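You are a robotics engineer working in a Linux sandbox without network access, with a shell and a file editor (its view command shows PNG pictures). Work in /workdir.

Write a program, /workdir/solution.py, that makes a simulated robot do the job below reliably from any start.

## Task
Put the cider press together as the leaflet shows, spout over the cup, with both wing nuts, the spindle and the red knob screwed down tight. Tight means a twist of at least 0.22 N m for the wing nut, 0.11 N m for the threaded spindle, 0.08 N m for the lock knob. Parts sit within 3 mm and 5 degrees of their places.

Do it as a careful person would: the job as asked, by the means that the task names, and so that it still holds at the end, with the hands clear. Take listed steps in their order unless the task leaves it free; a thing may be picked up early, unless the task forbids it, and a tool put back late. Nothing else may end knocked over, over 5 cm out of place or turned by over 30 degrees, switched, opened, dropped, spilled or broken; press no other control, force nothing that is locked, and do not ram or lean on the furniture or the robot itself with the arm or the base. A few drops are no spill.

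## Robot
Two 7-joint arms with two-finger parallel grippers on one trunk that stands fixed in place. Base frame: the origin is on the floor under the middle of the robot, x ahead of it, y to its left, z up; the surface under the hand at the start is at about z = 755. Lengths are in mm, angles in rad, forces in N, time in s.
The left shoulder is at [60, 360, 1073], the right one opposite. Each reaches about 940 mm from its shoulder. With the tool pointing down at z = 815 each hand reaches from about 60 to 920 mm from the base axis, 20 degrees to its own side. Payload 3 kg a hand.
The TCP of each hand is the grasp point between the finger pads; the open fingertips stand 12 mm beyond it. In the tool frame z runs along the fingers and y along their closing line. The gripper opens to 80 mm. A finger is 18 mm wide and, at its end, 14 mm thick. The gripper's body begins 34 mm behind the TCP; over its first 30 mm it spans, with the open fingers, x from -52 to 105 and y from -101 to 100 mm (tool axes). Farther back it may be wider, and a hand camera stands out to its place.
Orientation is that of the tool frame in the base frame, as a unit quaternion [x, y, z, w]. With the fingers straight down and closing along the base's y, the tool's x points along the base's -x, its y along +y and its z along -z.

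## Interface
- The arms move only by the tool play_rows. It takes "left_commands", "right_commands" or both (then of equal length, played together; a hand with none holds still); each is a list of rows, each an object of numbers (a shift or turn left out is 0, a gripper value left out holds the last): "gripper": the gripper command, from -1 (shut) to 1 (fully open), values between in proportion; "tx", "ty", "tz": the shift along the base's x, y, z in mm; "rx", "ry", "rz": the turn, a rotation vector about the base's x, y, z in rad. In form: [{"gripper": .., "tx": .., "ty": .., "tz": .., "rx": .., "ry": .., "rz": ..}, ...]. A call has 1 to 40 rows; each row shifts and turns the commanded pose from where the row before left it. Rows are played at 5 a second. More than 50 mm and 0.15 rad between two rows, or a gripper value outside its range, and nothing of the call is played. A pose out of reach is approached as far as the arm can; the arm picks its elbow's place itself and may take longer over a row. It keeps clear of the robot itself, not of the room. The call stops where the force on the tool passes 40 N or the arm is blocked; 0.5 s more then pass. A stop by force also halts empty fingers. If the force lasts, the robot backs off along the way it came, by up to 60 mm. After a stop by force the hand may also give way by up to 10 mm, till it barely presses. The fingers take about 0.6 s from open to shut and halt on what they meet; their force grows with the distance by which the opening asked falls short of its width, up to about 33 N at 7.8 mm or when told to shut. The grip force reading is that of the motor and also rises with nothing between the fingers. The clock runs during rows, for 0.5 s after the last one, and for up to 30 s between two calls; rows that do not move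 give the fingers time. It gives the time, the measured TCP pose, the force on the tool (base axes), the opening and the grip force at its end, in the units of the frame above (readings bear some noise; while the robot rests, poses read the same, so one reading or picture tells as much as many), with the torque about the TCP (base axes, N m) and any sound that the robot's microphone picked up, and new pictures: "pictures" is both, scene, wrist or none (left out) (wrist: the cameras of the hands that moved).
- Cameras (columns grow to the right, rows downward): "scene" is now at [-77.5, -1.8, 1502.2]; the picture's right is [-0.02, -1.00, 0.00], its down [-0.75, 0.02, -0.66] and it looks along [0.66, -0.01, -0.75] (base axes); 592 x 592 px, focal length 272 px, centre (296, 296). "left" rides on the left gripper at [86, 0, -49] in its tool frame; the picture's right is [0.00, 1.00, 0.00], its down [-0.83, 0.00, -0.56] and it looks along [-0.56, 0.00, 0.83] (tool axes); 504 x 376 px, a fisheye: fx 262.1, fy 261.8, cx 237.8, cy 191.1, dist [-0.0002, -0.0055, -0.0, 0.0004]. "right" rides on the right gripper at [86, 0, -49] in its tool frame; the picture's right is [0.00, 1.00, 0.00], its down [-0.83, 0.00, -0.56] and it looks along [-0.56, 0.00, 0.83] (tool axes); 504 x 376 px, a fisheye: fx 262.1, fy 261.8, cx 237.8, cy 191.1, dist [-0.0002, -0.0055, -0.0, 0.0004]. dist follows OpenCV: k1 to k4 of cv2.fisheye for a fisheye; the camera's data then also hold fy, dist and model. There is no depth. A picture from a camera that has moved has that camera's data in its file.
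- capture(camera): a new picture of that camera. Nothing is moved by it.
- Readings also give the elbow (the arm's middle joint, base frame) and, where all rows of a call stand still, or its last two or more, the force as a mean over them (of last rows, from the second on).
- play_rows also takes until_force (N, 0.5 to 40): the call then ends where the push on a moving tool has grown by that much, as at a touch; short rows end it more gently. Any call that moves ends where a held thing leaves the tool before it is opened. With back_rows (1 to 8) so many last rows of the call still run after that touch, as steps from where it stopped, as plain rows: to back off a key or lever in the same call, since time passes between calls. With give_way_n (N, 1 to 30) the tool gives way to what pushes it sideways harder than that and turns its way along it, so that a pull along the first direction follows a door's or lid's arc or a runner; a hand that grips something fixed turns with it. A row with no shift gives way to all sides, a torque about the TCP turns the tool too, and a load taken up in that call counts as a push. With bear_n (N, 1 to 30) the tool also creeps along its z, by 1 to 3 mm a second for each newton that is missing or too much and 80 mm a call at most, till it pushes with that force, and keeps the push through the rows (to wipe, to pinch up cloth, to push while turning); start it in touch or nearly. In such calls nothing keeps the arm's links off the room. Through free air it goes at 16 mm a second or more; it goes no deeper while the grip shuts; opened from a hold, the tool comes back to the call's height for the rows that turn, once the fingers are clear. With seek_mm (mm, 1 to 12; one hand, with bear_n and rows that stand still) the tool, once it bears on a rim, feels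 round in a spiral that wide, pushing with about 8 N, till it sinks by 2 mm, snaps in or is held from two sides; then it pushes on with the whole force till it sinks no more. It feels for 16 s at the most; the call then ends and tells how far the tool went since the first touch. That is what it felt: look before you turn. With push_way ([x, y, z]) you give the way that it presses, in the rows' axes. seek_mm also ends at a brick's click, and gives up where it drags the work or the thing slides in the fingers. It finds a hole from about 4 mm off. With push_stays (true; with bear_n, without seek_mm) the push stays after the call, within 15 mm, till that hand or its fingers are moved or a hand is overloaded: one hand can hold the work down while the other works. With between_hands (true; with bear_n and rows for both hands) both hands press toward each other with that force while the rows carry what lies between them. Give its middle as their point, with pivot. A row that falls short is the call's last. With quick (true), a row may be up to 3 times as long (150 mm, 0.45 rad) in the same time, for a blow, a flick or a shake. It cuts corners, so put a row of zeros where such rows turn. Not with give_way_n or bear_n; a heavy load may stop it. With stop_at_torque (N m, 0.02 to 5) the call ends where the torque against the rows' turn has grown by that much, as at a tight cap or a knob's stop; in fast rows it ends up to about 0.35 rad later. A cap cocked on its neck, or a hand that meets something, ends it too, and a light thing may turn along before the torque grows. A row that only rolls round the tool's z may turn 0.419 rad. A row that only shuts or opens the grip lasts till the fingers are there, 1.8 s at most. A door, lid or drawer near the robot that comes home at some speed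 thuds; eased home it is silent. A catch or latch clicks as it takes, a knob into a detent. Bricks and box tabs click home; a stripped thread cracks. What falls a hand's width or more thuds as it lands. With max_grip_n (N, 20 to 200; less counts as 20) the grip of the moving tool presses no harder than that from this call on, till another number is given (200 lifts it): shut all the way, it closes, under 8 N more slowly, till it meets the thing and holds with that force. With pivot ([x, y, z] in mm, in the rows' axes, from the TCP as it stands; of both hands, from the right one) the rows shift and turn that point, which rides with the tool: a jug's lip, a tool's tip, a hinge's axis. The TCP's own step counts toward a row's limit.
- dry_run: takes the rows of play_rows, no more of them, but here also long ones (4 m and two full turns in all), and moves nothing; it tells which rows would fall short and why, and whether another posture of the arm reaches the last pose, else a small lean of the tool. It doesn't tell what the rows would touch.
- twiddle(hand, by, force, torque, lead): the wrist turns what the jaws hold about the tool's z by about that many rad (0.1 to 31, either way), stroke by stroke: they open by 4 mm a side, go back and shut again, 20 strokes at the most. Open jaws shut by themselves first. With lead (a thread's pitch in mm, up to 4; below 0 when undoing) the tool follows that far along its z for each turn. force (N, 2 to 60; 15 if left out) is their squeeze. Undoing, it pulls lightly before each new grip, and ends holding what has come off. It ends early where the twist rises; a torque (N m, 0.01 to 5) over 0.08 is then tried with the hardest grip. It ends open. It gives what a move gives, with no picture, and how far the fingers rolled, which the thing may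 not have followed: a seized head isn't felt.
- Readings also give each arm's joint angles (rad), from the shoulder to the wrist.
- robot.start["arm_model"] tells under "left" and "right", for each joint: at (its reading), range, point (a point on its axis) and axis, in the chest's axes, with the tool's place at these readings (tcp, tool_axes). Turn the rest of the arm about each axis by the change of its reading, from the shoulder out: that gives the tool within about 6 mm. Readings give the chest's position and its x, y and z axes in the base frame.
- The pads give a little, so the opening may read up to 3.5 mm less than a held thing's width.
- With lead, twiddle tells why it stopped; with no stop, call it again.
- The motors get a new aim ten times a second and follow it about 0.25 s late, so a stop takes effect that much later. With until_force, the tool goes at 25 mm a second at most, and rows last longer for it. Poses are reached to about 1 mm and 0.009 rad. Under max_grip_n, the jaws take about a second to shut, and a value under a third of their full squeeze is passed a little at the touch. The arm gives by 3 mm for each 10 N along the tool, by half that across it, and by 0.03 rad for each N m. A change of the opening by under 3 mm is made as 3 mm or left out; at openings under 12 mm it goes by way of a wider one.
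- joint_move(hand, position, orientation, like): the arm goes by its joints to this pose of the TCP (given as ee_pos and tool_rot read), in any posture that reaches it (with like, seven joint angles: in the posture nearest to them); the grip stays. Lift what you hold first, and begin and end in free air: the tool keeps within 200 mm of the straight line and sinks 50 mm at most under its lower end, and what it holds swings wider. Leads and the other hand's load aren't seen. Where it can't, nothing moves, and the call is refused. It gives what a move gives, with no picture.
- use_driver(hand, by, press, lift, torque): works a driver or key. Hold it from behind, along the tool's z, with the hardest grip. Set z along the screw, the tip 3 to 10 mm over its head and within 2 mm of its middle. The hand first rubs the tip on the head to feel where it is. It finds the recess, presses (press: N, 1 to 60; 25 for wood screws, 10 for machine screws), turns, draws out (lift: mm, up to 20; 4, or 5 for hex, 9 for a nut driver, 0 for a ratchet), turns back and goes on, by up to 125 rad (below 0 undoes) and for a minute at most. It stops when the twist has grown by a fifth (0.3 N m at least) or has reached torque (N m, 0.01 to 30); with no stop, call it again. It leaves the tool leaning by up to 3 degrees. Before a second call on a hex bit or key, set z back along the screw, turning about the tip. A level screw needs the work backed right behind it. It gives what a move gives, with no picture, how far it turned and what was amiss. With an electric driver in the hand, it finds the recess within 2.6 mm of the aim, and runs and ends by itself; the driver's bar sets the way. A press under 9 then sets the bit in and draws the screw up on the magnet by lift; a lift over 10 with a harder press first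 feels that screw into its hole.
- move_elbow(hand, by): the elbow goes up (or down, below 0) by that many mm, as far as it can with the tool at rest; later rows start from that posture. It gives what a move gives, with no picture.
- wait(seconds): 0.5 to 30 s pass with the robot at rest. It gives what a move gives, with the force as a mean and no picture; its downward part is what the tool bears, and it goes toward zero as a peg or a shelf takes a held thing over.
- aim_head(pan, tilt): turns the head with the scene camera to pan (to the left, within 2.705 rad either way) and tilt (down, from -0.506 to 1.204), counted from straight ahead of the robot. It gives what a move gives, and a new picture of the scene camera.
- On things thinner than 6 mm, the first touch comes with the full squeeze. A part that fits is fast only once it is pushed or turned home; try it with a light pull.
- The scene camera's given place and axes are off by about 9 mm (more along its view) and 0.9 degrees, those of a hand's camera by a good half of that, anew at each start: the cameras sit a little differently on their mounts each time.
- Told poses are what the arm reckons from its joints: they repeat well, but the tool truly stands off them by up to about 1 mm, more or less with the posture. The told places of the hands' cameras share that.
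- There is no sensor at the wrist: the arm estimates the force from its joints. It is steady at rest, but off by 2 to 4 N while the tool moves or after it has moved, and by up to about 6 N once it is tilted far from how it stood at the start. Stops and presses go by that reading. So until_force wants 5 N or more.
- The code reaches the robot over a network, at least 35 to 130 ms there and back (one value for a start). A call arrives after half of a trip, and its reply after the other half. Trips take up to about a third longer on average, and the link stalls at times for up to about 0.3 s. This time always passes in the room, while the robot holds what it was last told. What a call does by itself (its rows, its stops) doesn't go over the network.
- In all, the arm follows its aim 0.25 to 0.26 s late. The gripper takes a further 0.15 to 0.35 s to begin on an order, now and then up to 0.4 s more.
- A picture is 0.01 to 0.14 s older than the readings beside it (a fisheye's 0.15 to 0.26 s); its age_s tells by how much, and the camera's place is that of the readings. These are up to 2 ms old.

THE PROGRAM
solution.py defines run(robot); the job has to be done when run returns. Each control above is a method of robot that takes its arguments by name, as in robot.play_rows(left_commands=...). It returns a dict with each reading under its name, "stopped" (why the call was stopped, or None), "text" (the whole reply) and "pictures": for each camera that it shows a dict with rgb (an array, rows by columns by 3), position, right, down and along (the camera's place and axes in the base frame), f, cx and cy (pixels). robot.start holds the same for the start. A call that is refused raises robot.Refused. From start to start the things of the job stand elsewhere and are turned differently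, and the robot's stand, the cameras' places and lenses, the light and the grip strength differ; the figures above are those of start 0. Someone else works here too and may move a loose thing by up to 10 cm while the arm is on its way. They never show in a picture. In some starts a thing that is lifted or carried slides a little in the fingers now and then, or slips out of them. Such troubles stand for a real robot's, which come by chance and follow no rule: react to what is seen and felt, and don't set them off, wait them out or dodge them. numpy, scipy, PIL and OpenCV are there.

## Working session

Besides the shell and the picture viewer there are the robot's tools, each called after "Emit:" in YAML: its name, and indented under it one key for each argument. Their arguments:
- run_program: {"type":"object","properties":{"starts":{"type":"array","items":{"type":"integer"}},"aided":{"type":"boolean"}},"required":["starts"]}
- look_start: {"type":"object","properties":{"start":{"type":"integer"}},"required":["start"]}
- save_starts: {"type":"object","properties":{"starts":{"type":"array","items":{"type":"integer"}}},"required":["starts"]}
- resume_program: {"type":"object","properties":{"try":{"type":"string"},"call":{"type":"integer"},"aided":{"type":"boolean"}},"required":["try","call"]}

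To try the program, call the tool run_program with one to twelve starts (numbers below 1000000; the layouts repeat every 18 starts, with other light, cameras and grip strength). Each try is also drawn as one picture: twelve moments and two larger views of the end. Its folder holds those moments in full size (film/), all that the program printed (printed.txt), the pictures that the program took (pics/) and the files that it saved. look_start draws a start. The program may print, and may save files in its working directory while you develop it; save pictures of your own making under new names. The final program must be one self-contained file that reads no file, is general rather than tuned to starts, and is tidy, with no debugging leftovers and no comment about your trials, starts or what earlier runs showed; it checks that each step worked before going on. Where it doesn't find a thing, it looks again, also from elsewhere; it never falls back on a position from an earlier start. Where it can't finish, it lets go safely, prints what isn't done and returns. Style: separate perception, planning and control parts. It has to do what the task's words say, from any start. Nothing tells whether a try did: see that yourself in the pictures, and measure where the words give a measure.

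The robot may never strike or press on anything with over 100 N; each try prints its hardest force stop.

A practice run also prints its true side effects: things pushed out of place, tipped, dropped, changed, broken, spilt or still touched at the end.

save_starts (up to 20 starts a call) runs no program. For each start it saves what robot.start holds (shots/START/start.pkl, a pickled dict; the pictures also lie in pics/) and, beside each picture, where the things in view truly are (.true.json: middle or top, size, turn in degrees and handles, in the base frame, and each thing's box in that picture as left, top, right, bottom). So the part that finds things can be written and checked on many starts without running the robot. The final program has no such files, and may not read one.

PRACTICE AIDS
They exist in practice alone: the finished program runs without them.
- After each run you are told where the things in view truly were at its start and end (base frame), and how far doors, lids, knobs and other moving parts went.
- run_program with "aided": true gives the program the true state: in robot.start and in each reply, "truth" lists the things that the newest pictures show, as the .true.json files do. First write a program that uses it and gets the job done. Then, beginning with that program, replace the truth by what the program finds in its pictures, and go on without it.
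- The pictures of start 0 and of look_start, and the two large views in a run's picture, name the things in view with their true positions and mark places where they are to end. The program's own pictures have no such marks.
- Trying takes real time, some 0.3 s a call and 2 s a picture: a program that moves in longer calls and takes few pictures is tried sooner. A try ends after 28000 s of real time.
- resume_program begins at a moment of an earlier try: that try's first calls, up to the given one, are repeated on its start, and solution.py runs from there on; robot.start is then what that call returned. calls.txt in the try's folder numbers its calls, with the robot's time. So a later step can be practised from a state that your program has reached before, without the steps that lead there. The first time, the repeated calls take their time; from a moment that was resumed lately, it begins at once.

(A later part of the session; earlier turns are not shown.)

```bash
cd /workdir && cat src/d2_grasp.py src/e1_hand.py
```

```text
# ======================================================================================
# Planning: grasps, and where and how a held part is set down
# ======================================================================================

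APPROACH, HOVER, RETREAT = 70.0, 24.0, 55.0
TIGHT_PLAY = 5.5


@dataclass
class Grasp:
    """A way to take a part; grasps with the same `style` hold it alike."""
    tool: np.ndarray
    held: np.ndarray  # the part's pose in the tool frame once the fingers have shut
    width: float
    opening: float
    cost: float
    style: tuple
    posture: np.ndarray = None  # at the beginning of the approach
    way_out: list = None


@dataclass
class Setting:
    """A way to set a held part down."""
    part: np.ndarray
    posture: np.ndarray  # while the part hovers over its place
    cost: float


@dataclass
class Stance:
    """One arm as it stands, with its room when a part is in it and when that is gone."""
    side: str
    posture: np.ndarray
    room: Room
    emptied: Room


def pinched(shape, in_tool, opening, depth=11.5):
    """The points of a shape that lie between the pads, in the tool frame."""
    points = carry(in_tool, shape.cloud)
    x, y, z = points.T
    return points[(abs(x) < 9) & (abs(y) < opening / 2) & (z > -6) & (z < depth)]


def width_of(points):
    return np.ptp(points[:, 1]) if len(points) else 0.0


def crowding(room, tools, opening):
    """The cost of the room that is left round the fingers and round the hand, at the worst of these poses."""
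    cost = 0
    for tool in tools:
        fingers, hand = room.hand_gaps(tool, opening)
        if fingers < 1.0 or hand < 4:
            return np.inf
        cost = max(cost, 5 / fingers + 20 / hand)
    return cost


def off_the_floor(room, tool, opening):
    return moved(tool, max(0.3 - room.tip_gap(tool, opening), 0) * Z)


def proper_grasps(room, name, pose, slants=(0,)):
    """The grasps that the part's grip allows as it lies; a slant (in degrees) tips the closing axis."""
    grip, shape, up = GRIPS[kind_of(name)], shape_of(name), pose[2, :3]
    level = wrapped(np.arctan2(up[1], up[0]) + np.pi / 2 - np.arctan2(grip.closing[1], grip.closing[0]), np.pi)
    level = np.clip(level, -grip.give * DEG, grip.give * DEG) if norm(up[:2]) > 0.1 else 0.0
    leans, opening = range(-grip.most_lean, grip.most_lean + 1, 10), grip.width + grip.play
    for spin, lean, flip, slant in itertools.product(grip.spins, leans, (0, 1), slants):
        pads = pose @ turn(Z, spin * DEG + level) @ tool_pose(grip.contact, -Z, grip.closing)
        pads = pads @ turn(Y, lean * DEG) @ turn(Z, flip * np.pi)
        tool = pads @ turn(X, slant * DEG) @ shift(0, 0, -grip.inset)
        if abs(pads[2, 1]) > 0.2 or tool[2, 2] > -0.55:
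            continue
        raised = off_the_floor(room, tool, opening)
        rise = raised[2, 3] - tool[2, 3]
        held = inverse(moved(pads, rise * Z) @ shift(0, 0, -grip.inset)) @ pose
        firm, edge = (width_of(pinched(shape, held, opening, depth)) for depth in (9, 11.8))
        if abs(edge - grip.width) < 3.5 and rise < 6:
            cost = 3 * (edge - firm > 1.5) + 0.3 * rise + 6 * abs(tool[2, 1]) + 3 * (1 + tool[2, 2])
            style = (lean, flip, spin if kind_of(name) == "pan" else 0)
            yield Grasp(raised, held, edge, opening, cost + 0.8 * abs(lean) / grip.most_lean, style)


def slanted_grasps(room, name, pose):
    return proper_grasps(room, name, pose, (10, -10, 18, -18))


def any_grasps(room, name, pose):
    """Pinches from above that can carry a part in whatever attitude it lies."""
    shape = shape_of(name)
    middle = carry(pose, shape.points.mean(0))
    middle[2] = max(middle[2], carry(pose, shape.hull)[:, 2].max() - 28)
    along = pose[:3, 2] if abs(pose[2, 2]) < 0.9 else pose[:3, 0]
    yaws = np.arctan2(along[1], along[0]) + np.arange(36) * 10 * DEG
    aside = np.array([0, 0.15, -0.15, 0.4, -0.4, 0.65, -0.65]) * shape.radius
    for yaw, offset, lean, slant in itertools.product(yaws, aside, (0, 15, -15, 30, -30, 45, -45), (0, 12, -12)):
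        tool = shift(*middle) @ turn(Z, yaw) @ DOWN @ shift(offset)
        tool = tool @ turn(X, slant * DEG) @ turn(Y, lean * DEG) @ shift(0, 0, -4)
        points = pinched(shape, inverse(tool) @ pose, 4 * shape.radius)
        width = width_of(points)
        if not 2 < width < WIDE_OPEN - TIGHT_PLAY or not steady(points):
            continue
        opening = min(width + 11, WIDE_OPEN)
        tool = off_the_floor(room, tool @ shift(0, points[:, 1].min() + width / 2), opening)
        points = pinched(shape, inverse(tool) @ pose, opening, 10)
        if abs(width_of(points) - width) < 1.5 and steady(points):
            cost = 0.15 * abs(offset) + 0.04 * abs(lean) + 0.15 * abs(slant) + 0.1 * width
            yield Grasp(tool, inverse(tool) @ pose, width, opening, cost, (yaw, offset, lean, slant))


def steady(points):
    """Whether pads that shut on these points rest on them: turning the points a little would not narrow the grip."""
    x, y, z = points.T
    turned = [np.ptp(y + 0.12 * way) for way in (x, -x)] + [np.ptp(y + 0.12 * way) + 0.9 for way in (z, -z)]
    return min(turned) > np.ptp(y) - 0.1


def ways_out(room, name, pose):
    """Shifts that take a part from its place into free air, those that rub least on other things first."""
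    points = carry(pose, shape_of(name).cloud)
    lift = np.clip(room.floor + 85 - points[:, 2].min(), 55, 90)
    ways = [[lift * Z], [lift * pose[:3, 2] * np.sign(pose[2, 2]), 20 * Z]][:1 + (abs(pose[2, 2]) > 0.8)]
    ways += [[8 * Z, length * heading(yaw), lift * Z] for length in (20, 50) for yaw in np.arange(12) * 30 * DEG]

    def rubbing(way):
        starts = np.cumsum([np.zeros(3), *way], axis=0)
        passed = [start + share * step for start, step in zip(starts, way)
                  for share in np.linspace(0, 1, int(norm(step) / 4) + 1)]
        gaps = room.tree.query(np.concatenate([points[::3] + by for by in passed]), distance_upper_bound=3)[0]
        return (gaps < 2.2).sum() / len(points[::3]) + 0.001 * norm(np.array(way)).sum() + 0.03 * len(way)

    return sorted(ways, key=rubbing)[:4]


def clear_way_out(room, posture, tool, opening, ways):
    """The first of the ways along which the arm can go from a grasp; or None."""
    for way in ways:
        q, pose = posture, tool
        for step in way:
            passed = [moved(pose, share * step) for share in (0.3, 0.6, 1)]
            pose = passed[-1]
            q = room.arm.follow(q, pose) if np.isfinite(crowding(room, passed, opening)) else None
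            if q is None or room.arm_gap(q) < 10:
                break
        else:
            return way
    return None


def best_grasp(stance, grasps, ways, onward_cost, bound=np.inf):
    """The cheapest grasp under `bound`, counting what it costs to go on with it; or None."""
    room, arm = stance.room, stance.room.arm
    grasps = [g for g in grasps if any(np.isfinite(crowding(room, [g.tool], opening))
                                       for opening in (g.opening, g.width + TIGHT_PLAY))]
    postures, strains = arm.postures([grasp.tool @ shift(0, 0, -APPROACH) for grasp in grasps], stance.posture)
    costs = strains + [grasp.cost for grasp in grasps]
    best, onward = None, {}
    for k in np.argsort(costs):
        grasp = grasps[k]
        if costs[k] + onward.get(grasp.style, 0) + 1.0 >= bound:
            continue
        passed = [grasp.tool @ shift(0, 0, -back) for back in (0, 20, 45, APPROACH)]
        cost, opening = min((costs[k] + cramp + crowding(room, passed, opening), opening)
                            for opening, cramp in ((grasp.opening, 0), (grasp.width + TIGHT_PLAY, 0.7)))
        down = arm.follow(postures[k], grasp.tool) if cost < bound else None
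        if down is None or min(room.arm_gap(postures[k]), room.arm_gap(down)) < 10:
            continue
        way = clear_way_out(stance.emptied, down, grasp.tool, grasp.width, ways)
        if way is None:
            continue
        if grasp.style not in onward:
            onward[grasp.style] = onward_cost(grasp)
        cost += onward[grasp.style] + 0.5 * arm.strain(down) + 3 * (way is not ways[0])
        if cost < bound:
            best, bound = replace(grasp, opening=opening, cost=cost, posture=postures[k], way_out=way), cost
    return best


def seat_of(name, things):
    """The pose in which a part is let go, before any thread draws it down."""
    seat = SEATS[name]
    return things[seat.host] @ shift(*seat.place) @ shift(0, 0, seat.travel)


def seat_poses(name, things):
    return [seat_of(name, things) @ turn(Z, yaw) for yaw in np.arange(0, 6.28, SEATS[name].period or 15 * DEG)]


def best_setting(room, poses, in_tool, opening, rise, posture=None):
    """The cheapest way to lower a held part into one of the poses from `rise` above it; or None."""
    arm = room.arm
    tools = [pose @ inverse(in_tool) for pose in poses]
    postures, costs = arm.postures([moved(tool, rise * Z) for tool in tools], posture)
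    costs += [4 * max(-tool[2, 0], 0) for tool in tools]  # a low camera sees little of the place
    best = None
    for k in np.argsort(costs):
        tool, bound = tools[k], best.cost if best else np.inf
        if costs[k] + 0.5 >= bound:
            break
        passed = [moved(tool, up * Z) for up in (0, rise / 2, rise)] + [tool @ shift(0, 0, -RETREAT)]
        cost = costs[k] + crowding(room, passed, opening)
        down = arm.follow(postures[k], tool) if cost < bound else None
        away = None if down is None else arm.follow(down, passed[-1])
        if away is not None and min(room.arm_gap(q) for q in (postures[k], down, away)) > 10:
            best = Setting(poses[k], postures[k], cost)
    return best


def resting_poses(room, name, pose, board, shoulders, count=6):
    """Poses, on free spots of the board that both arms reach well, for a part in its present attitude."""
    shape = shape_of(name)
    spots = carry(board, [(x, y, 0) for x in range(-100, 101, 20) for y in range(-360, 361, 20)])
    free = cKDTree(room.cloud[:, :2]).query(spots[:, :2])[0] - shape.radius
    stretch = np.max([norm(spots - shoulder) for shoulder in shoulders], axis=0)
    poses = []
    for spot in spots[np.argsort(0.1 * stretch - np.minimum(free, 45) + 100 * (free < 8))[:count]]:
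        for yaw in np.arange(8) * 45 * DEG:
            turned = turn(Z, yaw) @ pose
            foot = np.r_[carry(turned, shape.middle)[:2], carry(turned, shape.hull)[:, 2].min()]
            poses.append(moved(turned, spot - foot))
    return poses


def seating_tool(tool, held, seat, period):
    """The tool pose that puts a held part on its seat, turning it as little as may be."""
    part = tool @ held
    yaw = yaw_of(inverse(seat) @ aligning(part[:3, 2], seat[:3, 2]) @ part)
    return seat @ turn(Z, yaw - wrapped(yaw, period) if period else yaw) @ inverse(held)


def choose_grasp(name, things, stances):
    """The best stance and grasp for a part, and whether that will seat it or only shift it to a free spot."""
    pose, shoulders = things[name], [stance.room.arm.shoulder for stance in stances]
    ways = ways_out(stances[0].emptied, name, pose)
    seats = seat_poses(name, things), SEATS[name].lead_in + HOVER
    spots = resting_poses(stances[0].emptied, name, pose, things["board"], shoulders), HOVER
    for grasps_of, places in ((proper_grasps, seats), (slanted_grasps, seats), (proper_grasps, spots),
                              (any_grasps, spots)):
        best = None
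        for stance in stances:
            def onward_cost(grasp):
                setting = best_setting(stance.emptied, places[0], grasp.held, grasp.opening, places[1])
                return setting.cost if setting else np.inf

            grasp = best_grasp(stance, grasps_of(stance.room, name, pose), ways, onward_cost,
                               best[1].cost if best else np.inf)
            best = (stance, grasp, places is seats) if grasp else best
        if best:
            return best
    return None


STROKE_END = 1.3  # the last joint's reading at which a screwing stroke ends


def turning_posture(arm, name, pose, margin=0.0):
    """The posture over a part that is to be screwed, at the end of a stroke, and its cost; `margin` adds reach."""
    place = carry(pose, (0, 0, TURNINGS[kind_of(name)].height + HOVER))
    place += margin * unit((place - arm.shoulder) * (1, 1, 0))
    postures, costs = arm.postures([shift(*place) @ turn(Z, yaw) @ DOWN for yaw in np.arange(4) * 90 * DEG])
    return np.r_[postures[costs.argmin(), :6], STROKE_END], costs.min()


def pull_needed(arms, things):
    """The shift of the frame that lets an arm screw over its middle with the hand upright."""
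    frame = things["frame"]
    arm = min(arms, key=lambda arm: norm(arm.shoulder - frame[:3, 3]))
    knob = frame @ shift(0, 0, SHOULDER_Z + SEATS["knob"].place[2] + SEATS["knob"].travel)
    if np.isfinite(turning_posture(arm, "knob", knob, 4)[1]):
        return np.zeros(3)
    toward = unit((arm.shoulder - frame[:3, 3]) * (1, 1, 0))
    enough = (by for by in range(10, 46, 5) if np.isfinite(turning_posture(arm, "knob", knob, 20 - by)[1]))
    return next(enough, 46) * toward


def on_seat(name, things, loose=False):
    """A part's pose squared to its seat; a `loose` one keeps its sideways offset."""
    seat, period = seat_of(name, things), SEATS[name].period
    off = inverse(seat) @ things[name]
    yaw = yaw_of(righted(off))
    aside = carry(off, shape_of(name).middle * Z) * (loose, loose, 0)
    return seat @ shift(*aside) @ turn(Z, yaw - wrapped(yaw, period) if period else yaw)


# ======================================================================================
# Control: one hand's moves, grip and camera
# ======================================================================================

class Setback(Exception):
    """A step did not work out; it may be tried again."""


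def ensure(condition, trouble):
    if not condition:
        raise Setback(trouble)


def unhindered(stopped):
    ensure(not stopped, f"a move was stopped: {stopped}")


class Link:
    """The robot and its newest readings."""

    def __init__(self, robot):
        self.robot, self.readings = robot, dict(robot.start)

    def call(self, control, **arguments):
        try:
            reply = getattr(self.robot, control)(**arguments)
        except self.robot.Refused as refusal:
            raise Setback(f"{control} was refused: {refusal}") from None
        self.readings.update(reply)
        return reply


@dataclass
class Load:
    """A part in a hand."""
    name: str
    held: np.ndarray
    width: float
    opening: float  # for letting it go
    for_seat: bool
    lay: np.ndarray  # its pose before it was taken
    tries: int = 0

    @property
    def body(self):
        return shape_of(self.name), self.held


class Hand:
    """One arm with its gripper and camera. Its poses agree with the places that its camera is told to have."""

    def __init__(self, link, side):
        self.link, self.side = link, side
        self.arm = Arm(link.robot.start, side)
        self.mount = Mount()
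        self.offset = np.zeros(3)
        self.pictured = self.load = None
        self.parking = self.arm.postures(shift(380, 520 * np.sign(self.arm.shoulder[1]), 1130) @ DOWN)[0][0]
        self.note_camera(Picture(link.robot.start["pictures"][side], self.mount), 1.0)

    def reading(self, what):
        return np.array(self.link.readings[f"{self.side}_{what}"], float)

    @property
    def pose(self):
        if self.pictured is not None:
            return self.pictured
        return pose_of(Rotation.from_quat(self.reading("tool_rot")).as_matrix(), self.reading("ee_pos") + self.offset)

    @property
    def posture(self):
        return self.reading("joint angles")

    @property
    def opening(self):
        return float(self.reading("opening"))

    @property
    def force(self):
        return self.reading("wrist_force")

    @property
    def twist(self):
        """The torque about the upright that resists a clockwise turn."""
        return float(self.reading("wrist_torque")[2])

    @property
    def parked(self):
        return norm(self.pose[:3, 3] - self.arm.tool(self.parking)[:3, 3]) < 20

    def balls(self, posture):
        """Balls (middle, radius) that cover the arm and the hand."""
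        hand = carry(self.arm.tool(posture), [(0, -60, -70), (0, 60, -70), (50, 0, -50), (0, 0, -30)])
        return np.r_[np.c_[self.arm.balls(posture), self.arm.BALL_RADII], np.c_[hand, np.full(4, 75.0)]]

    def note_camera(self, picture, weight):
        self.pictured = picture.tool
        self.offset += weight * (self.pictured[:3, 3] - self.reading("ee_pos") - self.offset)

    def act(self, control, **arguments):
        self.pictured = None
        return self.link.call(control, **arguments)

    def rows(self, steps, opening=None, **options):
        """Plays rows of (shift, rotation vector); gives the reason if they were stopped."""
        rows = [dict(zip(("tx", "ty", "tz", "rx", "ry", "rz"), map(float, step))) for step in steps]
        if opening is not None:
            rows[0]["gripper"] = float(np.clip(2 * opening / WIDE_OPEN - 1, -1, 1))
        for k in range(0, len(rows), 40):
            stopped = self.act("play_rows", **{f"{self.side}_commands": rows[k:k + 40]}, **options)["stopped"]
            if stopped:
                return stopped
        return None

    def line(self, goal, speed=200.0, **options):
        """Moves straight to a pose; gives the reason if it was stopped."""
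        step = np.r_[goal[:3, 3] - self.pose[:3, 3], rotation_between(self.pose, goal)]
        count = int(max(norm(step[:3]) / (speed / 5), norm(step[3:]) / 0.13)) + 1
        return self.rows([step / count] * count, **options)

    def slide(self, by, speed=200.0, **options):
        return self.line(moved(self.pose, by), speed, **options)

    def roll(self, angle, sink=0.0, **options):
        """Turns the upright hand clockwise while it sinks a little."""
        count = int(abs(angle) / 0.4) + 1
        return self.rows([(0, 0, -sink / count, 0, 0, -angle / count)] * count, **options)

    def swing(self, posture, splits=2):
        """Moves by the joints to a posture; gives the reason if it was stopped."""
        goal = self.arm.tool(posture)
        try:
            return self.act("joint_move", hand=self.side, position=(goal[:3, 3] - self.offset).tolist(),
                            orientation=Rotation.from_matrix(goal[:3, :3]).as_quat().tolist(),
                            like=posture.tolist())["stopped"]
        except Setback:
            if not splits:
                raise
        return self.swing((self.posture + posture) / 2, splits - 1) or self.swing(posture, splits - 1)

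    def grip(self, opening, **options):
        return self.rows([np.zeros(6)], opening, **options)

    def rest(self, seconds=0.5):
        self.link.call("wait", seconds=seconds)

    def look(self):
        self.rest()
        picture = Picture(self.link.call("capture", camera=self.side)["pictures"][self.side], self.mount, self.opening)
        self.note_camera(picture, 0.3)
        return picture
```

```bash
cd /workdir && cat src/e2_bench.py src/e3_fitter.py src/f_job.py
```

```text
# ======================================================================================
# Control: moving about the bench, and looking for things
# ======================================================================================

class Bench:
    """Both hands, and what is known of the things before them."""

    def __init__(self, robot):
        self.link = Link(robot)
        self.hands = {side: Hand(self.link, side) for side in ("right", "left")}
        self.things = {}
        self.press = ["frame"]  # and the parts that sit on it
        self.unseen = STUD_TOP + 2 * BOARD_THICK

    def other(self, hand):
        return next(other for other in self.hands.values() if other is not hand)

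    def nearest_hands(self, place):
        return sorted(self.hands.values(), key=lambda hand: norm(hand.arm.shoulder - place) + 40 * hand.parked)

    def room(self, hand, without=None, unseen=0.0):
        """The hand's room while the other arm is parked."""
        other = self.other(hand)
        things = {name: pose for name, pose in self.things.items() if name != without}
        return Room(hand.arm, things, other.balls(other.parking), max(unseen, self.unseen))

    def stances(self, name):
        return [Stance(hand.side, hand.posture, self.room(hand), self.room(hand, name))
                for hand in self.nearest_hands(self.things[name][:3, 3])]

    def travel(self, hand, posture):
        other = self.other(hand)
        room = Room(hand.arm, self.things, other.balls(other.posture), self.unseen)
        path = plan_path(room, hand.posture, posture, hand.opening, hand.load and hand.load.body)
        ensure(path, f"the {hand.side} arm has no free path")
        for waypoint in path:
            unhindered(hand.swing(waypoint))

    def park(self, hand):
        if not hand.parked:
            self.travel(hand, hand.parking)

    def go(self, hand, posture):
        self.park(self.other(hand))
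        self.travel(hand, posture)

    def move_press(self, frame):
        change = frame @ inverse(self.things["frame"])
        for name in self.press:
            self.things[name] = change @ self.things[name]

    def middle(self, name):
        return carry(self.things[name], shape_of(name).middle)


class Scout:
    """Takes the cameras to where they can see, and keeps the bench's knowledge up to date."""

    SEARCH_ORDER = ("pan", "beam", "cage", "wheel", "cup", "disc", "strainer", "knob", "spindle", "nut 1", "nut 2")
    STATIONS = [(x, y, 0) for x in (-110, 110) for y in (-380, -190, 0, 190, 380)]

    def __init__(self, bench):
        self.bench, self.things = bench, bench.things

    def look_round(self, target, distance, count, hands=None, earlier=()):
        """Up to `count` pictures of the target points from different sides, by the nearest hand that can."""
        bench, pictures = self.bench, []
        for hand in hands or bench.nearest_hands(target.mean(0)):
            room = bench.room(hand, unseen=75)
            while len(pictures) < count:
                eyes = [picture.eye for picture in (*earlier, *pictures)]
                posture = plan_view(room, hand.posture, target, distance, hand.opening, eyes, bodies_of(self.things))
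                if posture is None:
                    break
                bench.go(hand, posture)
                pictures.append(hand.look())
        return pictures

    def find_board(self):
        link = self.bench.link
        for aim in (None, (0, 0.7), (0.45, 0.8), (-0.45, 0.8), (0, 1.05)):
            reply = link.call("aim_head", pan=aim[0], tilt=aim[1]) if aim else link.robot.start
            pictures = [Picture(reply["pictures"]["scene"], Mount())]
            board, contrast = board_contrast(pictures, (650, 0, TABLE_Z + BOARD_THICK), 450, 15,
                                             np.arange(-40, 41, 8) * DEG)
            if contrast > 0.2:
                return board_contrast(pictures, board[:3, 3], 20, 5, yaw_of(board) + np.arange(-5, 6) * DEG)[0]
        raise Setback("the board is not in sight")

    def survey(self):
        """Finds the board and the frame, sets the hands' cameras by them, and finds the loose parts."""
        bench, things, seen = self.bench, self.things, []
        things["board"] = self.find_board()
        for hand in bench.hands.values():
            half, middle = (carry(things["board"], [(-20, y * np.sign(hand.arm.shoulder[1]), 0)]) for y in (200, 0))
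            pictures = self.look_round(half, 370, 3, [hand])
            pictures += self.look_round(middle, 370, 1, [hand], pictures[-1:])
            ensure(len(pictures) > 1, "the board is out of reach")
            hand.mount.error = np.eye(4)
            board, frame = calibrate(pictures, things["board"])
            ensure(frame.sound, "the frame is not in sight")
            things.update(board=board, stands=board, frame=frame.pose)
            seen += pictures
        for name in self.SEARCH_ORDER:
            match = find_part(name, seen, things, things["board"][:3, 3], (240, 500))
            if match:
                things[name] = match.pose
        bench.unseen = 0.0

    def leads(self, name):
        """Places where a part may be: where it was last known, then what a search further afield turns up."""
        stations = carry(self.things["board"], self.STATIONS)
        if name in self.things:
            last = self.bench.middle(name)
            yield last
            stations = [last, *sorted(stations, key=lambda station: norm(station - last))]
        for station in stations:
            pictures = self.look_round(station[None], 320, 2)
            match = pictures and find_part(name, pictures, self.things, station, (170, 170))
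            if match:
                self.things[name] = match.pose
                yield self.bench.middle(name)

    def locate(self, name):
        """Measures a loose part, and the things next to it, from close by."""
        shape = shape_of(name)
        for place in self.leads(name):
            for _ in range(2):
                target = place + 0.4 * shape.radius * np.array([X, -X, Y, -Y, Z / 4])
                pictures = self.look_round(target, 150 + 1.1 * shape.radius, 2)
                match = pictures and find_part(name, pictures, self.things, place, (120, 120))
                if not match:
                    break
                self.things[name] = match.pose
                if norm(self.bench.middle(name) - place) < 40:
                    self.renew_neighbours(name, pictures)
                    return
                place = self.bench.middle(name)
        raise Setback(f"the {name} is not to be found")

    def renew_neighbours(self, name, pictures):
        bench, things = self.bench, self.things
        for other in self.SEARCH_ORDER:
            if other == name or other in bench.press or other not in things:
                continue
            if norm(bench.middle(other) - bench.middle(name)) < shape_of(name).radius + shape_of(other).radius + 45:
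                match = track(other, pictures, things, (3, 3, 1, 0.05, 0.05, 0.1))
                if not match.sound and match.seen > 0.25:
                    match = find_part(other, pictures, things, bench.middle(other), (120, 120))
                if match and match.sound:
                    things[other] = match.pose

    def measure_press(self, pictures, at):
        match = track_press(pictures, self.things, self.bench.press, at)
        ensure(match.edges > 0.25, "the press is not where it was")
        self.bench.move_press(match.pose)

    def measure_load(self, hand):
        """Looks at the part in a hand; gives the picture, in which that part hides what is behind it."""
        load, picture = hand.load, hand.look()
        ensure(still_held(hand), f"the {load.name} has slipped out")
        match = find_held(load.name, picture, self.things, load.held)
        if match.edges > 0.2:
            load.held = inverse(picture.tool) @ match.pose
        picture.blockers.append((shape_of(load.name), picture.tool @ load.held))
        return picture

    def misfit(self, name, pictures, depth):
        """Measures a part that has been put on the press; gives how far it is off its seat in mm and in rad."""
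        bench, things, seat = self.bench, self.things, SEATS[name]
        self.measure_press(pictures, bench.middle(name))
        turns = np.arange(6) * 30 * DEG if kind_of(name) == "nut" else (0,)
        match = track(name, pictures, things, (2, 2, 1, 0.05, 0.05, 0.2), turns)
        if not match.sound:
            return np.inf, np.inf
        things[name] = match.pose
        off = inverse(seat_of(name, things) @ shift(0, 0, -depth)) @ match.pose
        middle = shape_of(name).middle
        askew = abs(wrapped(yaw_of(off), seat.period)) if seat.period else 0
        return norm(carry(off, middle * Z) - middle * Z), max(tilt_of(off), askew)

    def is_seated(self, name, hand, depth=0.0):
        """Whether a part sits in its place, `depth` down its thread; in doubt it is also seen from elsewhere."""
        expected, pictures = inverse(self.things["frame"]) @ self.things[name], [hand.look()]
        for more in (0, 2):
            self.things[name] = self.things["frame"] @ expected
            pictures += self.look_round(self.bench.middle(name)[None], 190, more, [hand], pictures)
            distance, angle = self.misfit(name, pictures, depth)
            if distance < (2.8 if more else 2.0) and angle < (6 if more else 4.5) * DEG:
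                return True
        return False


def still_held(hand):
    return hand.opening > max(hand.load.width - 12, 0.45 * hand.load.width)


# ======================================================================================
# Control: taking, seating and screwing the parts
# ======================================================================================

class Fitter:
    """The handwork. Each step checks its result and raises a Setback if that is not as it should be."""

    def __init__(self, bench, scout):
        self.bench, self.scout, self.things = bench, scout, bench.things

    def close_on(self, hand, name, grasp):
        """Goes to a part, follows it by sight, and shuts the fingers on it; gives its pose in the hand."""
        things = self.things
        aim = inverse(things[name]) @ grasp.tool
        hand.grip(grasp.opening)
        self.bench.go(hand, grasp.posture)
        for back in (30, 0):
            match = track(name, [hand.look()], things, (3, 3, 0.5, 0.01, 0.01, 0.04))
            ensure(match.sound and norm(match.pose[:3, 3] - things[name][:3, 3]) < 8, f"the {name} has moved")
            things[name] = match.pose
            if back:
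                unhindered(hand.line(things[name] @ aim @ shift(0, 0, -back), 120))
        goal = things[name] @ aim
        grazing = self.bench.room(hand).tip_gap(grasp.tool, grasp.opening) < 1.5
        touched = hand.line(moved(goal, -2.5 * grazing * Z), until_force=7)
        ensure(norm(hand.pose[:3, 3] - goal[:3, 3]) < 3.5, f"the fingers met something on the way to the {name}")
        if touched and grazing:
            hand.slide(0.7 * Z)
        unhindered(hand.grip(0))
        ensure(-4.5 < hand.opening - grasp.width < 4 and hand.opening > 1.5, f"the fingers missed the {name}")
        short = (inverse(hand.pose) @ goal)[:3, 3]
        return moved(grasp.held, short * (1, 0, 1))

    def fetch(self, name):
        bench = self.bench
        self.scout.locate(name)
        choice = choose_grasp(name, self.things, bench.stances(name))
        ensure(choice, f"the {name} cannot be grasped as it lies")
        stance, grasp, for_seat = choice
        hand = bench.hands[stance.side]
        held = self.close_on(hand, name, grasp)
        hand.load = Load(name, held, hand.opening, grasp.opening, for_seat, self.things.pop(name))
        for step in grasp.way_out:
            unhindered(hand.slide(step, 100))
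        self.scout.measure_load(hand)

    def let_go(self, hand):
        load, hand.load = hand.load, None
        self.things[load.name] = hand.pose @ load.held
        hand.grip(load.opening)
        unhindered(hand.slide(-RETREAT * hand.pose[:3, 2], 120))

    def lay_down(self, hand):
        """Puts the held part on a free spot of the board."""
        bench, load = self.bench, hand.load
        room, shoulders = bench.room(hand), [each.arm.shoulder for each in bench.hands.values()]
        spots = resting_poses(room, load.name, load.lay, self.things["board"], shoulders)
        setting = best_setting(room, spots, load.held, load.opening, HOVER, hand.posture)
        ensure(setting, f"there is nowhere to put the {load.name} down")
        bench.go(hand, setting.posture)
        ensure(still_held(hand), f"the {load.name} has slipped out")
        hand.line(moved(setting.part @ inverse(load.held), -10 * Z), until_force=6)
        self.let_go(hand)

    def aim(self, hand):
        """Measures the held part and its seat in one picture; gives the tool pose that brings them together."""
        name, things = hand.load.name, self.things
        seat, picture = SEATS[name], self.scout.measure_load(hand)
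        self.scout.measure_press([picture], seat_of(name, things)[:3, 3])
        if seat.host != "frame":
            match = track(seat.host, [picture], things, (0.7, 0.7, 0.05, 0.001, 0.001, 0.005))
            things[seat.host] = match.pose if match.sound else things[seat.host]
        return seating_tool(hand.pose, hand.load.held, seat_of(name, things), seat.period)

    def hover(self, hand):
        """Brings the held part right over its seat; gives the tool pose that seats it."""
        bench, load = self.bench, hand.load
        lead_in = SEATS[load.name].lead_in
        for _ in range(3):
            setting = best_setting(bench.room(hand), seat_poses(load.name, self.things), load.held, load.opening,
                                   lead_in + HOVER, hand.posture)
            load.for_seat = setting is not None
            ensure(setting, f"the {load.name} cannot be seated as it is held")
            bench.go(hand, setting.posture)
            goal = self.aim(hand)
            if norm((goal - hand.pose)[:2, 3]) < 10 and norm(rotation_between(hand.pose, goal)) < 10 * DEG:
                break
        else:
            raise Setback(f"the {load.name} does not lie still in the hand")
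        for height in (10, 6, 4):
            unhindered(hand.line(moved(goal, (lead_in + height) * Z), 60))
            goal = self.aim(hand)
            if norm((goal - hand.pose)[:2, 3]) < 0.5 and norm(rotation_between(hand.pose, goal)) < 1 * DEG:
                break
        else:
            unhindered(hand.line(moved(goal, (lead_in + 2.5) * Z), 60))
        return goal

    def insert(self, hand, goal):
        """Lowers the held part till it rests, feeling for the way in if it is held up."""
        name = hand.load.name

        def home():
            return hand.pose[2, 3] - goal[2, 3] < 2.5

        def lower():
            hand.slide((goal[2, 3] - 5 - hand.pose[2, 3]) * Z, until_force=6)

        lower()
        for _ in range(2):
            if not home() and still_held(hand):
                hand.rows([np.zeros(6)] * 2, bear_n=8, seek_mm=4, push_way=[0, 0, -1])
                if not home():
                    lower()
        ensure(still_held(hand), f"the {name} has slipped out")
        ensure(home(), f"the {name} does not go in")

    def seat(self, hand):
        name = hand.load.name
        hand.load.tries += 1
        self.insert(hand, self.hover(hand))
        self.let_go(hand)
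        self.things[name] = on_seat(name, self.things)
        ensure(self.scout.is_seated(name, hand), f"the {name} is not in its place")
        self.things[name] = on_seat(name, self.things, SEATS[name].pitch == 0)
        self.bench.press.append(name)

    def screw(self, name):
        bench, things, turning = self.bench, self.things, TURNINGS[kind_of(name)]
        plans = [(*turning_posture(hand.arm, name, things[name]), hand) for hand in bench.hands.values()]
        posture, cost, hand = min(plans, key=lambda plan: plan[1] + plan[2].parked)
        ensure(np.isfinite(cost), f"the {name} is out of reach for screwing")
        hand.grip(turning.opening)
        bench.go(hand, posture - 0.8 * np.eye(7)[6])
        for _ in range(2):
            self.scout.measure_press([hand.look()], things[name][:3, 3])
            over = carry(things[name], (0, 0, turning.height + HOVER))
            unhindered(hand.line(pose_of((aligning(hand.pose[:3, 2], -Z) @ hand.pose)[:3, :3], over), 60))
        unhindered(hand.roll(STROKE_END - hand.posture[6]))
        idle = hand.twist
        across = (yaw_of(things[name]) - yaw_of(hand.pose)) % np.pi
        unhindered(hand.roll(-(across if kind_of(name) == "nut" else turning.stroke)))
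        ensure(not hand.slide(-HOVER * Z, until_force=8), f"the fingers met something on the way to the {name}")
        self.wind(hand, name, idle)
        hand.grip(turning.opening)
        things[name] = on_seat(name, things) @ shift(0, 0, -SEATS[name].travel)
        unhindered(hand.slide(45 * Z, 120))
        ensure(self.scout.is_seated(name, hand, SEATS[name].travel), f"the {name} is not all the way down")

    def wind(self, hand, name, idle):
        """Turns a part clockwise, stroke by stroke, till it is tight."""
        seat, turning, winged = SEATS[name], TURNINGS[kind_of(name)], kind_of(name) == "nut"
        twists, sunk, turned, slips = [idle], 0.0, 0.0, 0
        while turned < 2 * np.pi * (seat.travel / seat.pitch + 3):
            unhindered(hand.grip(0))
            ensure(hand.opening > turning.width - 5, f"the fingers missed the {name}")
            angle = STROKE_END - hand.posture[6]
            sink = min(seat.pitch * angle / (2 * np.pi), seat.travel - sunk)
            stopped = hand.roll(angle, sink, stop_at_torque=0.6)
            sunk, turned, free = sunk + sink, turned + angle, np.median(twists)
            if winged and (stopped or hand.twist - free > 0.2) and self.draw_tight(hand, free + turning.twist):
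                self.things[name] = shift(*self.things[name][:3, 3]) @ turn(Z, yaw_of(hand.pose) + 0.8)
                return
            slips = slips + 1 if hand.twist - free > turning.twist else 0
            if slips == 2:
                return
            twists += [] if slips else [hand.twist]
            hand.grip(turning.opening)
            unhindered(hand.roll(STROKE_END - turning.stroke - hand.posture[6]))
        raise Setback(f"the {name} does not draw tight")

    @staticmethod
    def draw_tight(hand, twist):
        """Turns on in small steps till the torque reading reaches a value; False if the wrist's range ends first."""
        while hand.twist < twist:
            if hand.posture[6] > STROKE_END + 0.55:
                return False
            unhindered(hand.roll(4 * DEG))
        return True

    def draw_frame(self):
        """Draws the frame nearer by its lip, if no arm could screw over its middle."""
        bench, things = self.bench, self.things
        pull = pull_needed([hand.arm for hand in bench.hands.values()], things)
        if not pull.any():
            return
        for stance in bench.stances("frame"):
            grasp = best_grasp(stance, proper_grasps(stance.room, "frame", things["frame"]), [[pull]], lambda _: 0)
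            if grasp:
                hand = bench.hands[stance.side]
                held = self.close_on(hand, "frame", grasp)
                stopped = hand.slide(pull, 25)
                things["frame"] = righted(hand.pose @ held, GRIPS["frame"].contact)
                hand.grip(grasp.opening)
                unhindered(hand.slide(-APPROACH * hand.pose[:3, 2], 120) or stopped)
                return self.scout.measure_press([hand.look()], things["frame"][:3, 3])
        raise Setback("the frame cannot be grasped")

    def recover(self):
        """Brings the hands into free air after a setback, and notes a part that has slipped out."""
        for hand in self.bench.hands.values():
            if hand.load and not still_held(hand):
                load, hand.load = hand.load, None
                self.things[load.name] = hand.pose @ load.held
                self.things[load.name][2, 3] = self.things["board"][2, 3] + 10
            if hand.parked:
                continue
            if not hand.load:
                hand.grip(min(hand.opening + 14, WIDE_OPEN) if hand.reading("finger_force") > 8 else hand.opening)
            room = self.bench.room(hand)
            for _ in range(5):
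                if room.gap(hand.posture, hand.opening, hand.load and hand.load.body) > 15:
                    break
                hand.slide(22 * (Z if hand.load else -hand.pose[:3, 2]), 100)


# ======================================================================================
# The job
# ======================================================================================

def persist(fitter, step, tries):
    """Calls a step till it returns True, recovering from a number of setbacks; gives whether it did."""
    for _ in range(tries):
        try:
            if any(step() for _ in range(8)):
                return True
        except Setback as setback:
            print(f"Setback: {setback}.")
            with suppress(Setback):
                fitter.recover()
    return False


def advance(fitter, name):
    """Does what comes next for a part; gives whether the part is done with."""
    bench = fitter.bench
    hand = next((hand for hand in bench.hands.values() if hand.load), None)
    if name in bench.press:
        if SEATS[name].pitch:
            fitter.screw(name)
        return True
    if hand is None:
        fitter.fetch(name)
    elif hand.load.for_seat and hand.load.tries < 3:
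        fitter.seat(hand)
    else:
        fitter.lay_down(hand)
    return False


def run(robot):
    bench = Bench(robot)
    scout = Scout(bench)
    fitter = Fitter(bench, scout)
    undone = list(SEATS)
    if persist(fitter, lambda: scout.survey() or True, 3):
        persist(fitter, lambda: fitter.draw_frame() or True, 3)
        while undone and persist(fitter, lambda: advance(fitter, undone[0]), 8):
            undone.pop(0)
        for hand in bench.hands.values():
            if hand.load:
                persist(fitter, lambda: fitter.lay_down(hand) or True, 2)
            persist(fitter, lambda: bench.park(hand) or True, 2)
    print(f"Not done: {', '.join(undone)}." if undone else "The press is put together.")
```

```bash
cd /workdir && ls dev tmp runs | head -200; cat dev/log.py dev/build.sh dev/v.py dev/par.sh dev/ov.sh dev/lg.sh
```

```text
dev:
autotune.py
ba.py
base.py
build.sh
d7.py
e1.py
e2.py
e3.py
exp.py
lg.sh
lib.py
log.py
mont.py
ov.sh
p1.py
p2.py
p3.py
par.sh
s1.py
t1.py
t10.py
t11.py
t12.py
t13.py
t14.py
t2.py
t3.py
t4.py
t5.py
t6.py
t7.py
t8.py
t9.py
tune.py
v.py
x1.py
x2.py
x3.py
x4.py
x5.py
x6.py
x7.py
x8.py

runs:
002_start1
003_start0
005_start5
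006_start11
007_start11
008_start11
009_start11
010_start11
011_start11
012_start11
013_start11
014_start11
015_start11
016_start11
017_start11
018_start11
019_start11
020_start11
021_start11
022_start0
022_start10
022_start14
023_start1
023_start12
023_start13
023_start15
023_start16
023_start17
023_start2
023_start4
023_start5
023_start6
023_start7
023_start8
024_start11
024_start15
024_start5

tmp:
a.png
all.png
b.png
cal.pkl
close0.pkl
close1.pkl
close10.pkl
close12.pkl
close13.pkl
close14.pkl
close15.pkl
close16.pkl
close17.pkl
close2.pkl
close4.pkl
close5.pkl
close6.pkl
close7.pkl
close8.pkl
colours.pkl
known0.pkl
known1.pkl
known10.pkl
known12.pkl
known13.pkl
known14.pkl
known15.pkl
known16.pkl
known17.pkl
known2.pkl
known4.pkl
known5.pkl
known6.pkl
known7.pkl
known8.pkl
mount006.pkl
mount007.pkl
o1
o2
poses.pkl
t.py
tints.txt
tune.pkl
tune_beam.png
tune_cage.png
tune_cup.png
tune_disc.png
tune_frame.png
tune_knob.png
tune_nut.png
tune_pan.png
tune_spindle.png
tune_strainer.png
tune_wheel.png


# ---------------- dev logging
import pickle, time, traceback, copy
np.set_printoptions(precision=1,suppress=True,linewidth=200)
_L=open('log.txt','w'); _S=dict(n=0,pic=0,t=0.0,truth={},link=None,bench=None); _SEEN=[]
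def _log(*a): print(f"{_S['t']:6.1f}",*a,file=_L,flush=True)
_call=Link.call
def _logged(self,control,**a):
    _S['n']+=1; _S['link']=self
    try: r=_call(self,control,**a)
    except Setback as e: _log(f"  #{_S['n']} REFUSED {control} {e}"); _S['n']-=1; raise
    R=self.readings; _S['t']=R['time_s']
    if r.get('truth'): _S['truth']=r['truth']
    if control=='capture': return r
    if control!='wait':
        skip=('_ee_pos','_tool_rot','_wrist','_opening','_finger','_joint angles','_elbow','chest','head pan','time_s','joints allow')
        extra=[l for l in r['text'].split('\n') if l.strip() and not any(s in l.split(':')[0] for s in skip)]
        h=a.get('hand') or ('left' if 'left_commands' in a else 'right')
        o={k:v for k,v in a.items() if k in('until_force','seek_mm','stop_at_torque','bear_n','give_way_n')}
        rows=a.get(h+'_commands') or []; tot=np.array([sum(x.get(k,0) for x in rows) for k in('tx','ty','tz')]); rot=np.array([sum(x.get(k,0) for x in rows) for k in('rx','ry','rz')])/DEG
        _log(f"  #{_S['n']} {control[:4]} {h[0]}",*([tot] if tot.any() else []),*(['R',rot] if abs(rot).max()>.5 else []),*o,f"-> {np.array(R[h+'_ee_pos'])} F{np.array(R[h+'_wrist_force'])} Tz{R[h+'_wrist_torque'][2]} o{R[h+'_opening']} q7={R[h+'_joint angles'][6]:.2f}",*[e[:150] for e in extra])
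    return r
Link.call=_logged
_look=Hand.look
def _look2(self):
    p=_look(self); p.n=_S['pic']; _S['pic']+=1; d=self.link.readings['pictures'][self.side]
    pickle.dump(dict(pic=d,side=self.side,opening=p.opening,truth=_S['truth'],call=_S['n'],t=_S['t']),open(f'snap_{p.n:03d}.pkl','wb')); return p
Hand.look=_look2
_TN={'cup':'juice cup','beam':'cross beam','frame':'press frame'}
def _err(name,pose):
    k=kind_of(name); c=carry(pose,SHAPES[k].middle); ts=[t for t in _S['truth'] or [] if _TN.get(k,k) in t['name']]
    if not ts: return ''
    t=min(ts,key=lambda t:norm(t['centre']-c)); return f"err{c-t['centre']} tilt{t['tilt']}"
def _wrap(fn,label,parse):
    def w(*a,**k):
        t0=time.process_time(); name,pics,things=parse(a); before=dict(things); m=fn(*a,**k)
        _SEEN.append(dict(label=label,name=name,pics=[p.n for p in pics],pose=m and m.pose,things=before,mounts=[(p.mount.error,p.mount.white) for p in pics],t=_S['t'],args=[x for x in a if isinstance(x,(np.ndarray,tuple))],members=list(_S['bench'].press)))
        pickle.dump(_SEEN,open('seen.pkl','wb'))
        _log(f"[{len(_SEEN)-1}] {label} {name} p{[p.n for p in pics]}",'NONE' if m is None else f"{carry(m.pose,shape_of(name).middle)} y{yaw_of(m.pose)/DEG:.1f} t{tilt_of(m.pose)/DEG:.1f} c{m.colour:.1f} e{m.edges:.2f} s{m.seen:.1f} {_err(name,m.pose)}",f'{time.process_time()-t0:.1f}s')
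        return m
    return w
find_part=_wrap(find_part,'find',lambda a:a[:3]); track=_wrap(track,'track',lambda a:a[:3])
track_press=_wrap(track_press,'press',lambda a:('frame',a[0],a[1])); find_held=_wrap(find_held,'held',lambda a:(a[0],[a[1]],a[2]))
_cg=choose_grasp
def choose_grasp(name,things,stances):
    t0=time.process_time(); c=_cg(name,things,stances)
    _log('GRASP',name,c and f"{c[0].side} seat={c[2]} cost{c[1].cost:.1f} {np.round(c[1].style,1)} w{c[1].width:.1f} o{c[1].opening:.1f} out{np.round(c[1].way_out).tolist()}",f'{time.process_time()-t0:.1f}s')
    pickle.dump((name,dict(things),{s.side:s.posture for s in stances}),open(f"plan_{name.replace(' ','')}.pkl",'wb')); return c
def _step(cls,name):
    fn=getattr(cls,name)
    def w(self,*a,**k):
        arg=[x if isinstance(x,str) else (x.load.name if x.load else x.side) for x in a if isinstance(x,(str,Hand))]
        if name in('fetch','seat','screw','lay_down','draw_frame','recover'):
            b=self.bench; pickle.dump(dict(things=dict(b.things),press=list(b.press),hands={s:(h.mount.error,h.mount.white,h.offset,h.load and dict(h.load.__dict__)) for s,h in b.hands.items()}),open(f"state_{_S['n']:04d}.pkl",'wb'))
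        _log('==',name,*arg,f"(call {_S['n']})")
        try: r=fn(self,*a,**k)
        except Setback as e:
            if not hasattr(e,'told'): e.told=1; _log('SETBACK',e)
            raise
        if name in('misfit',): _log('   misfit %.1f mm %.1f deg'%(r[0],r[1]/DEG))
        if name=='aim': _log('   aim',(r-a[0].pose)[:3,3],rotation_between(a[0].pose,r)/DEG,'held',a[0].load.held[:3,3],a[0].load.held[:3,2]*100)
        return r
    setattr(cls,name,w)
for _n in('fetch','seat','screw','lay_down','draw_frame','recover','aim','insert','wind'): _step(Fitter,_n)
for _n in('survey','misfit'): _step(Scout,_n)
_binit=Bench.__init__
def _binit2(self,robot): _binit(self,robot); _S['bench']=self
Bench.__init__=_binit2
_run=run
def run(robot):
    t0=time.time()
    try: _run(robot)
    except Exception: print(traceback.format_exc()[-900:]); _log(traceback.format_exc())
    print('sim %.0f real %.0f cpu %.0f'%(_S['t'],time.time()-t0,time.process_time()))
#!/bin/sh
cd /workdir; cat src/*.py "$@" > solution.py; python3 -m py_compile solution.py
import sys; sys.path.insert(0,'/workdir/dev')
from lib import *
# v.py size run:k[c] ...   (c = crop)
size=int(sys.argv[1]); ims=[];lab=[]
for a in sys.argv[2:]:
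    if ':' in a: run,a=a.split(':'); run=glob.glob(f'/workdir/runs/{run.replace("/","_start")}')[0].split('/')[-1]; S=seen(run)
    k=int(a.rstrip('c')); B=entry_bodies(S,k)
    for p in seen_pics(run,S[k])[-2:]:
        ims.append(overlay(p,B,crop=len(B)-1 if a.endswith('c') and B else None,size=size,spacing=4,pad=30)); lab.append(f"{run[4:]} {k} {S[k]['name']}")
sheet(ims,max(1,1400//size),labels=lab)
export OMP_NUM_THREADS=1 OPENBLAS_NUM_THREADS=1; cd /workdir; (python3 dev/$1 0 1 2 4 5 6 7 8 > tmp/o1 2>&1 &  python3 dev/$1 10 12 13 14 15 16 17 > tmp/o2 2>&1; wait); cat tmp/o1 tmp/o2
#!/bin/sh
# ov.sh run: one line overview
grep -E "== (fetch|seat|screw|lay_down|draw_frame|recover)|   misfit|SETB|GRASP" /workdir/runs/$1/log.txt | sed -e 's/(call \([0-9]*\))/#\1/; s/== //; s/  */ /g; s/\.[0-9] / /; s/.*misfit/m/; s/.*GRASP [a-z]*\( [12]\)\?/G/; s/ out\[\[0.0, 0.0, [0-9.]*\]\]//; s/ [0-9.]*s$//; s/ seat=True//; s/ deg//; s/ mm//' | tr '\n' '|'; echo
#!/bin/sh
# lg.sh run from to [maxlines]: compact log excerpt between two times
awk -v a=$2 -v b=$3 '$1>=a && $1<=b' /workdir/runs/$1/log.txt | grep -v "== aim\|== misfit\|== insert" | sed -e 's/left_mean force.*//; s/right_mean force.*//; s/stopped in row [0-9]* ([a-z]* hand): the force on the tool cha.*/TOUCH/; s/  */ /g; s/\[ /[/g; s/ \]/]/g; s/ [0-9.]*s$//; s/ q7=[-0-9.]*//' | cut -c1-${5:-190} | head -${4:-80}
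```

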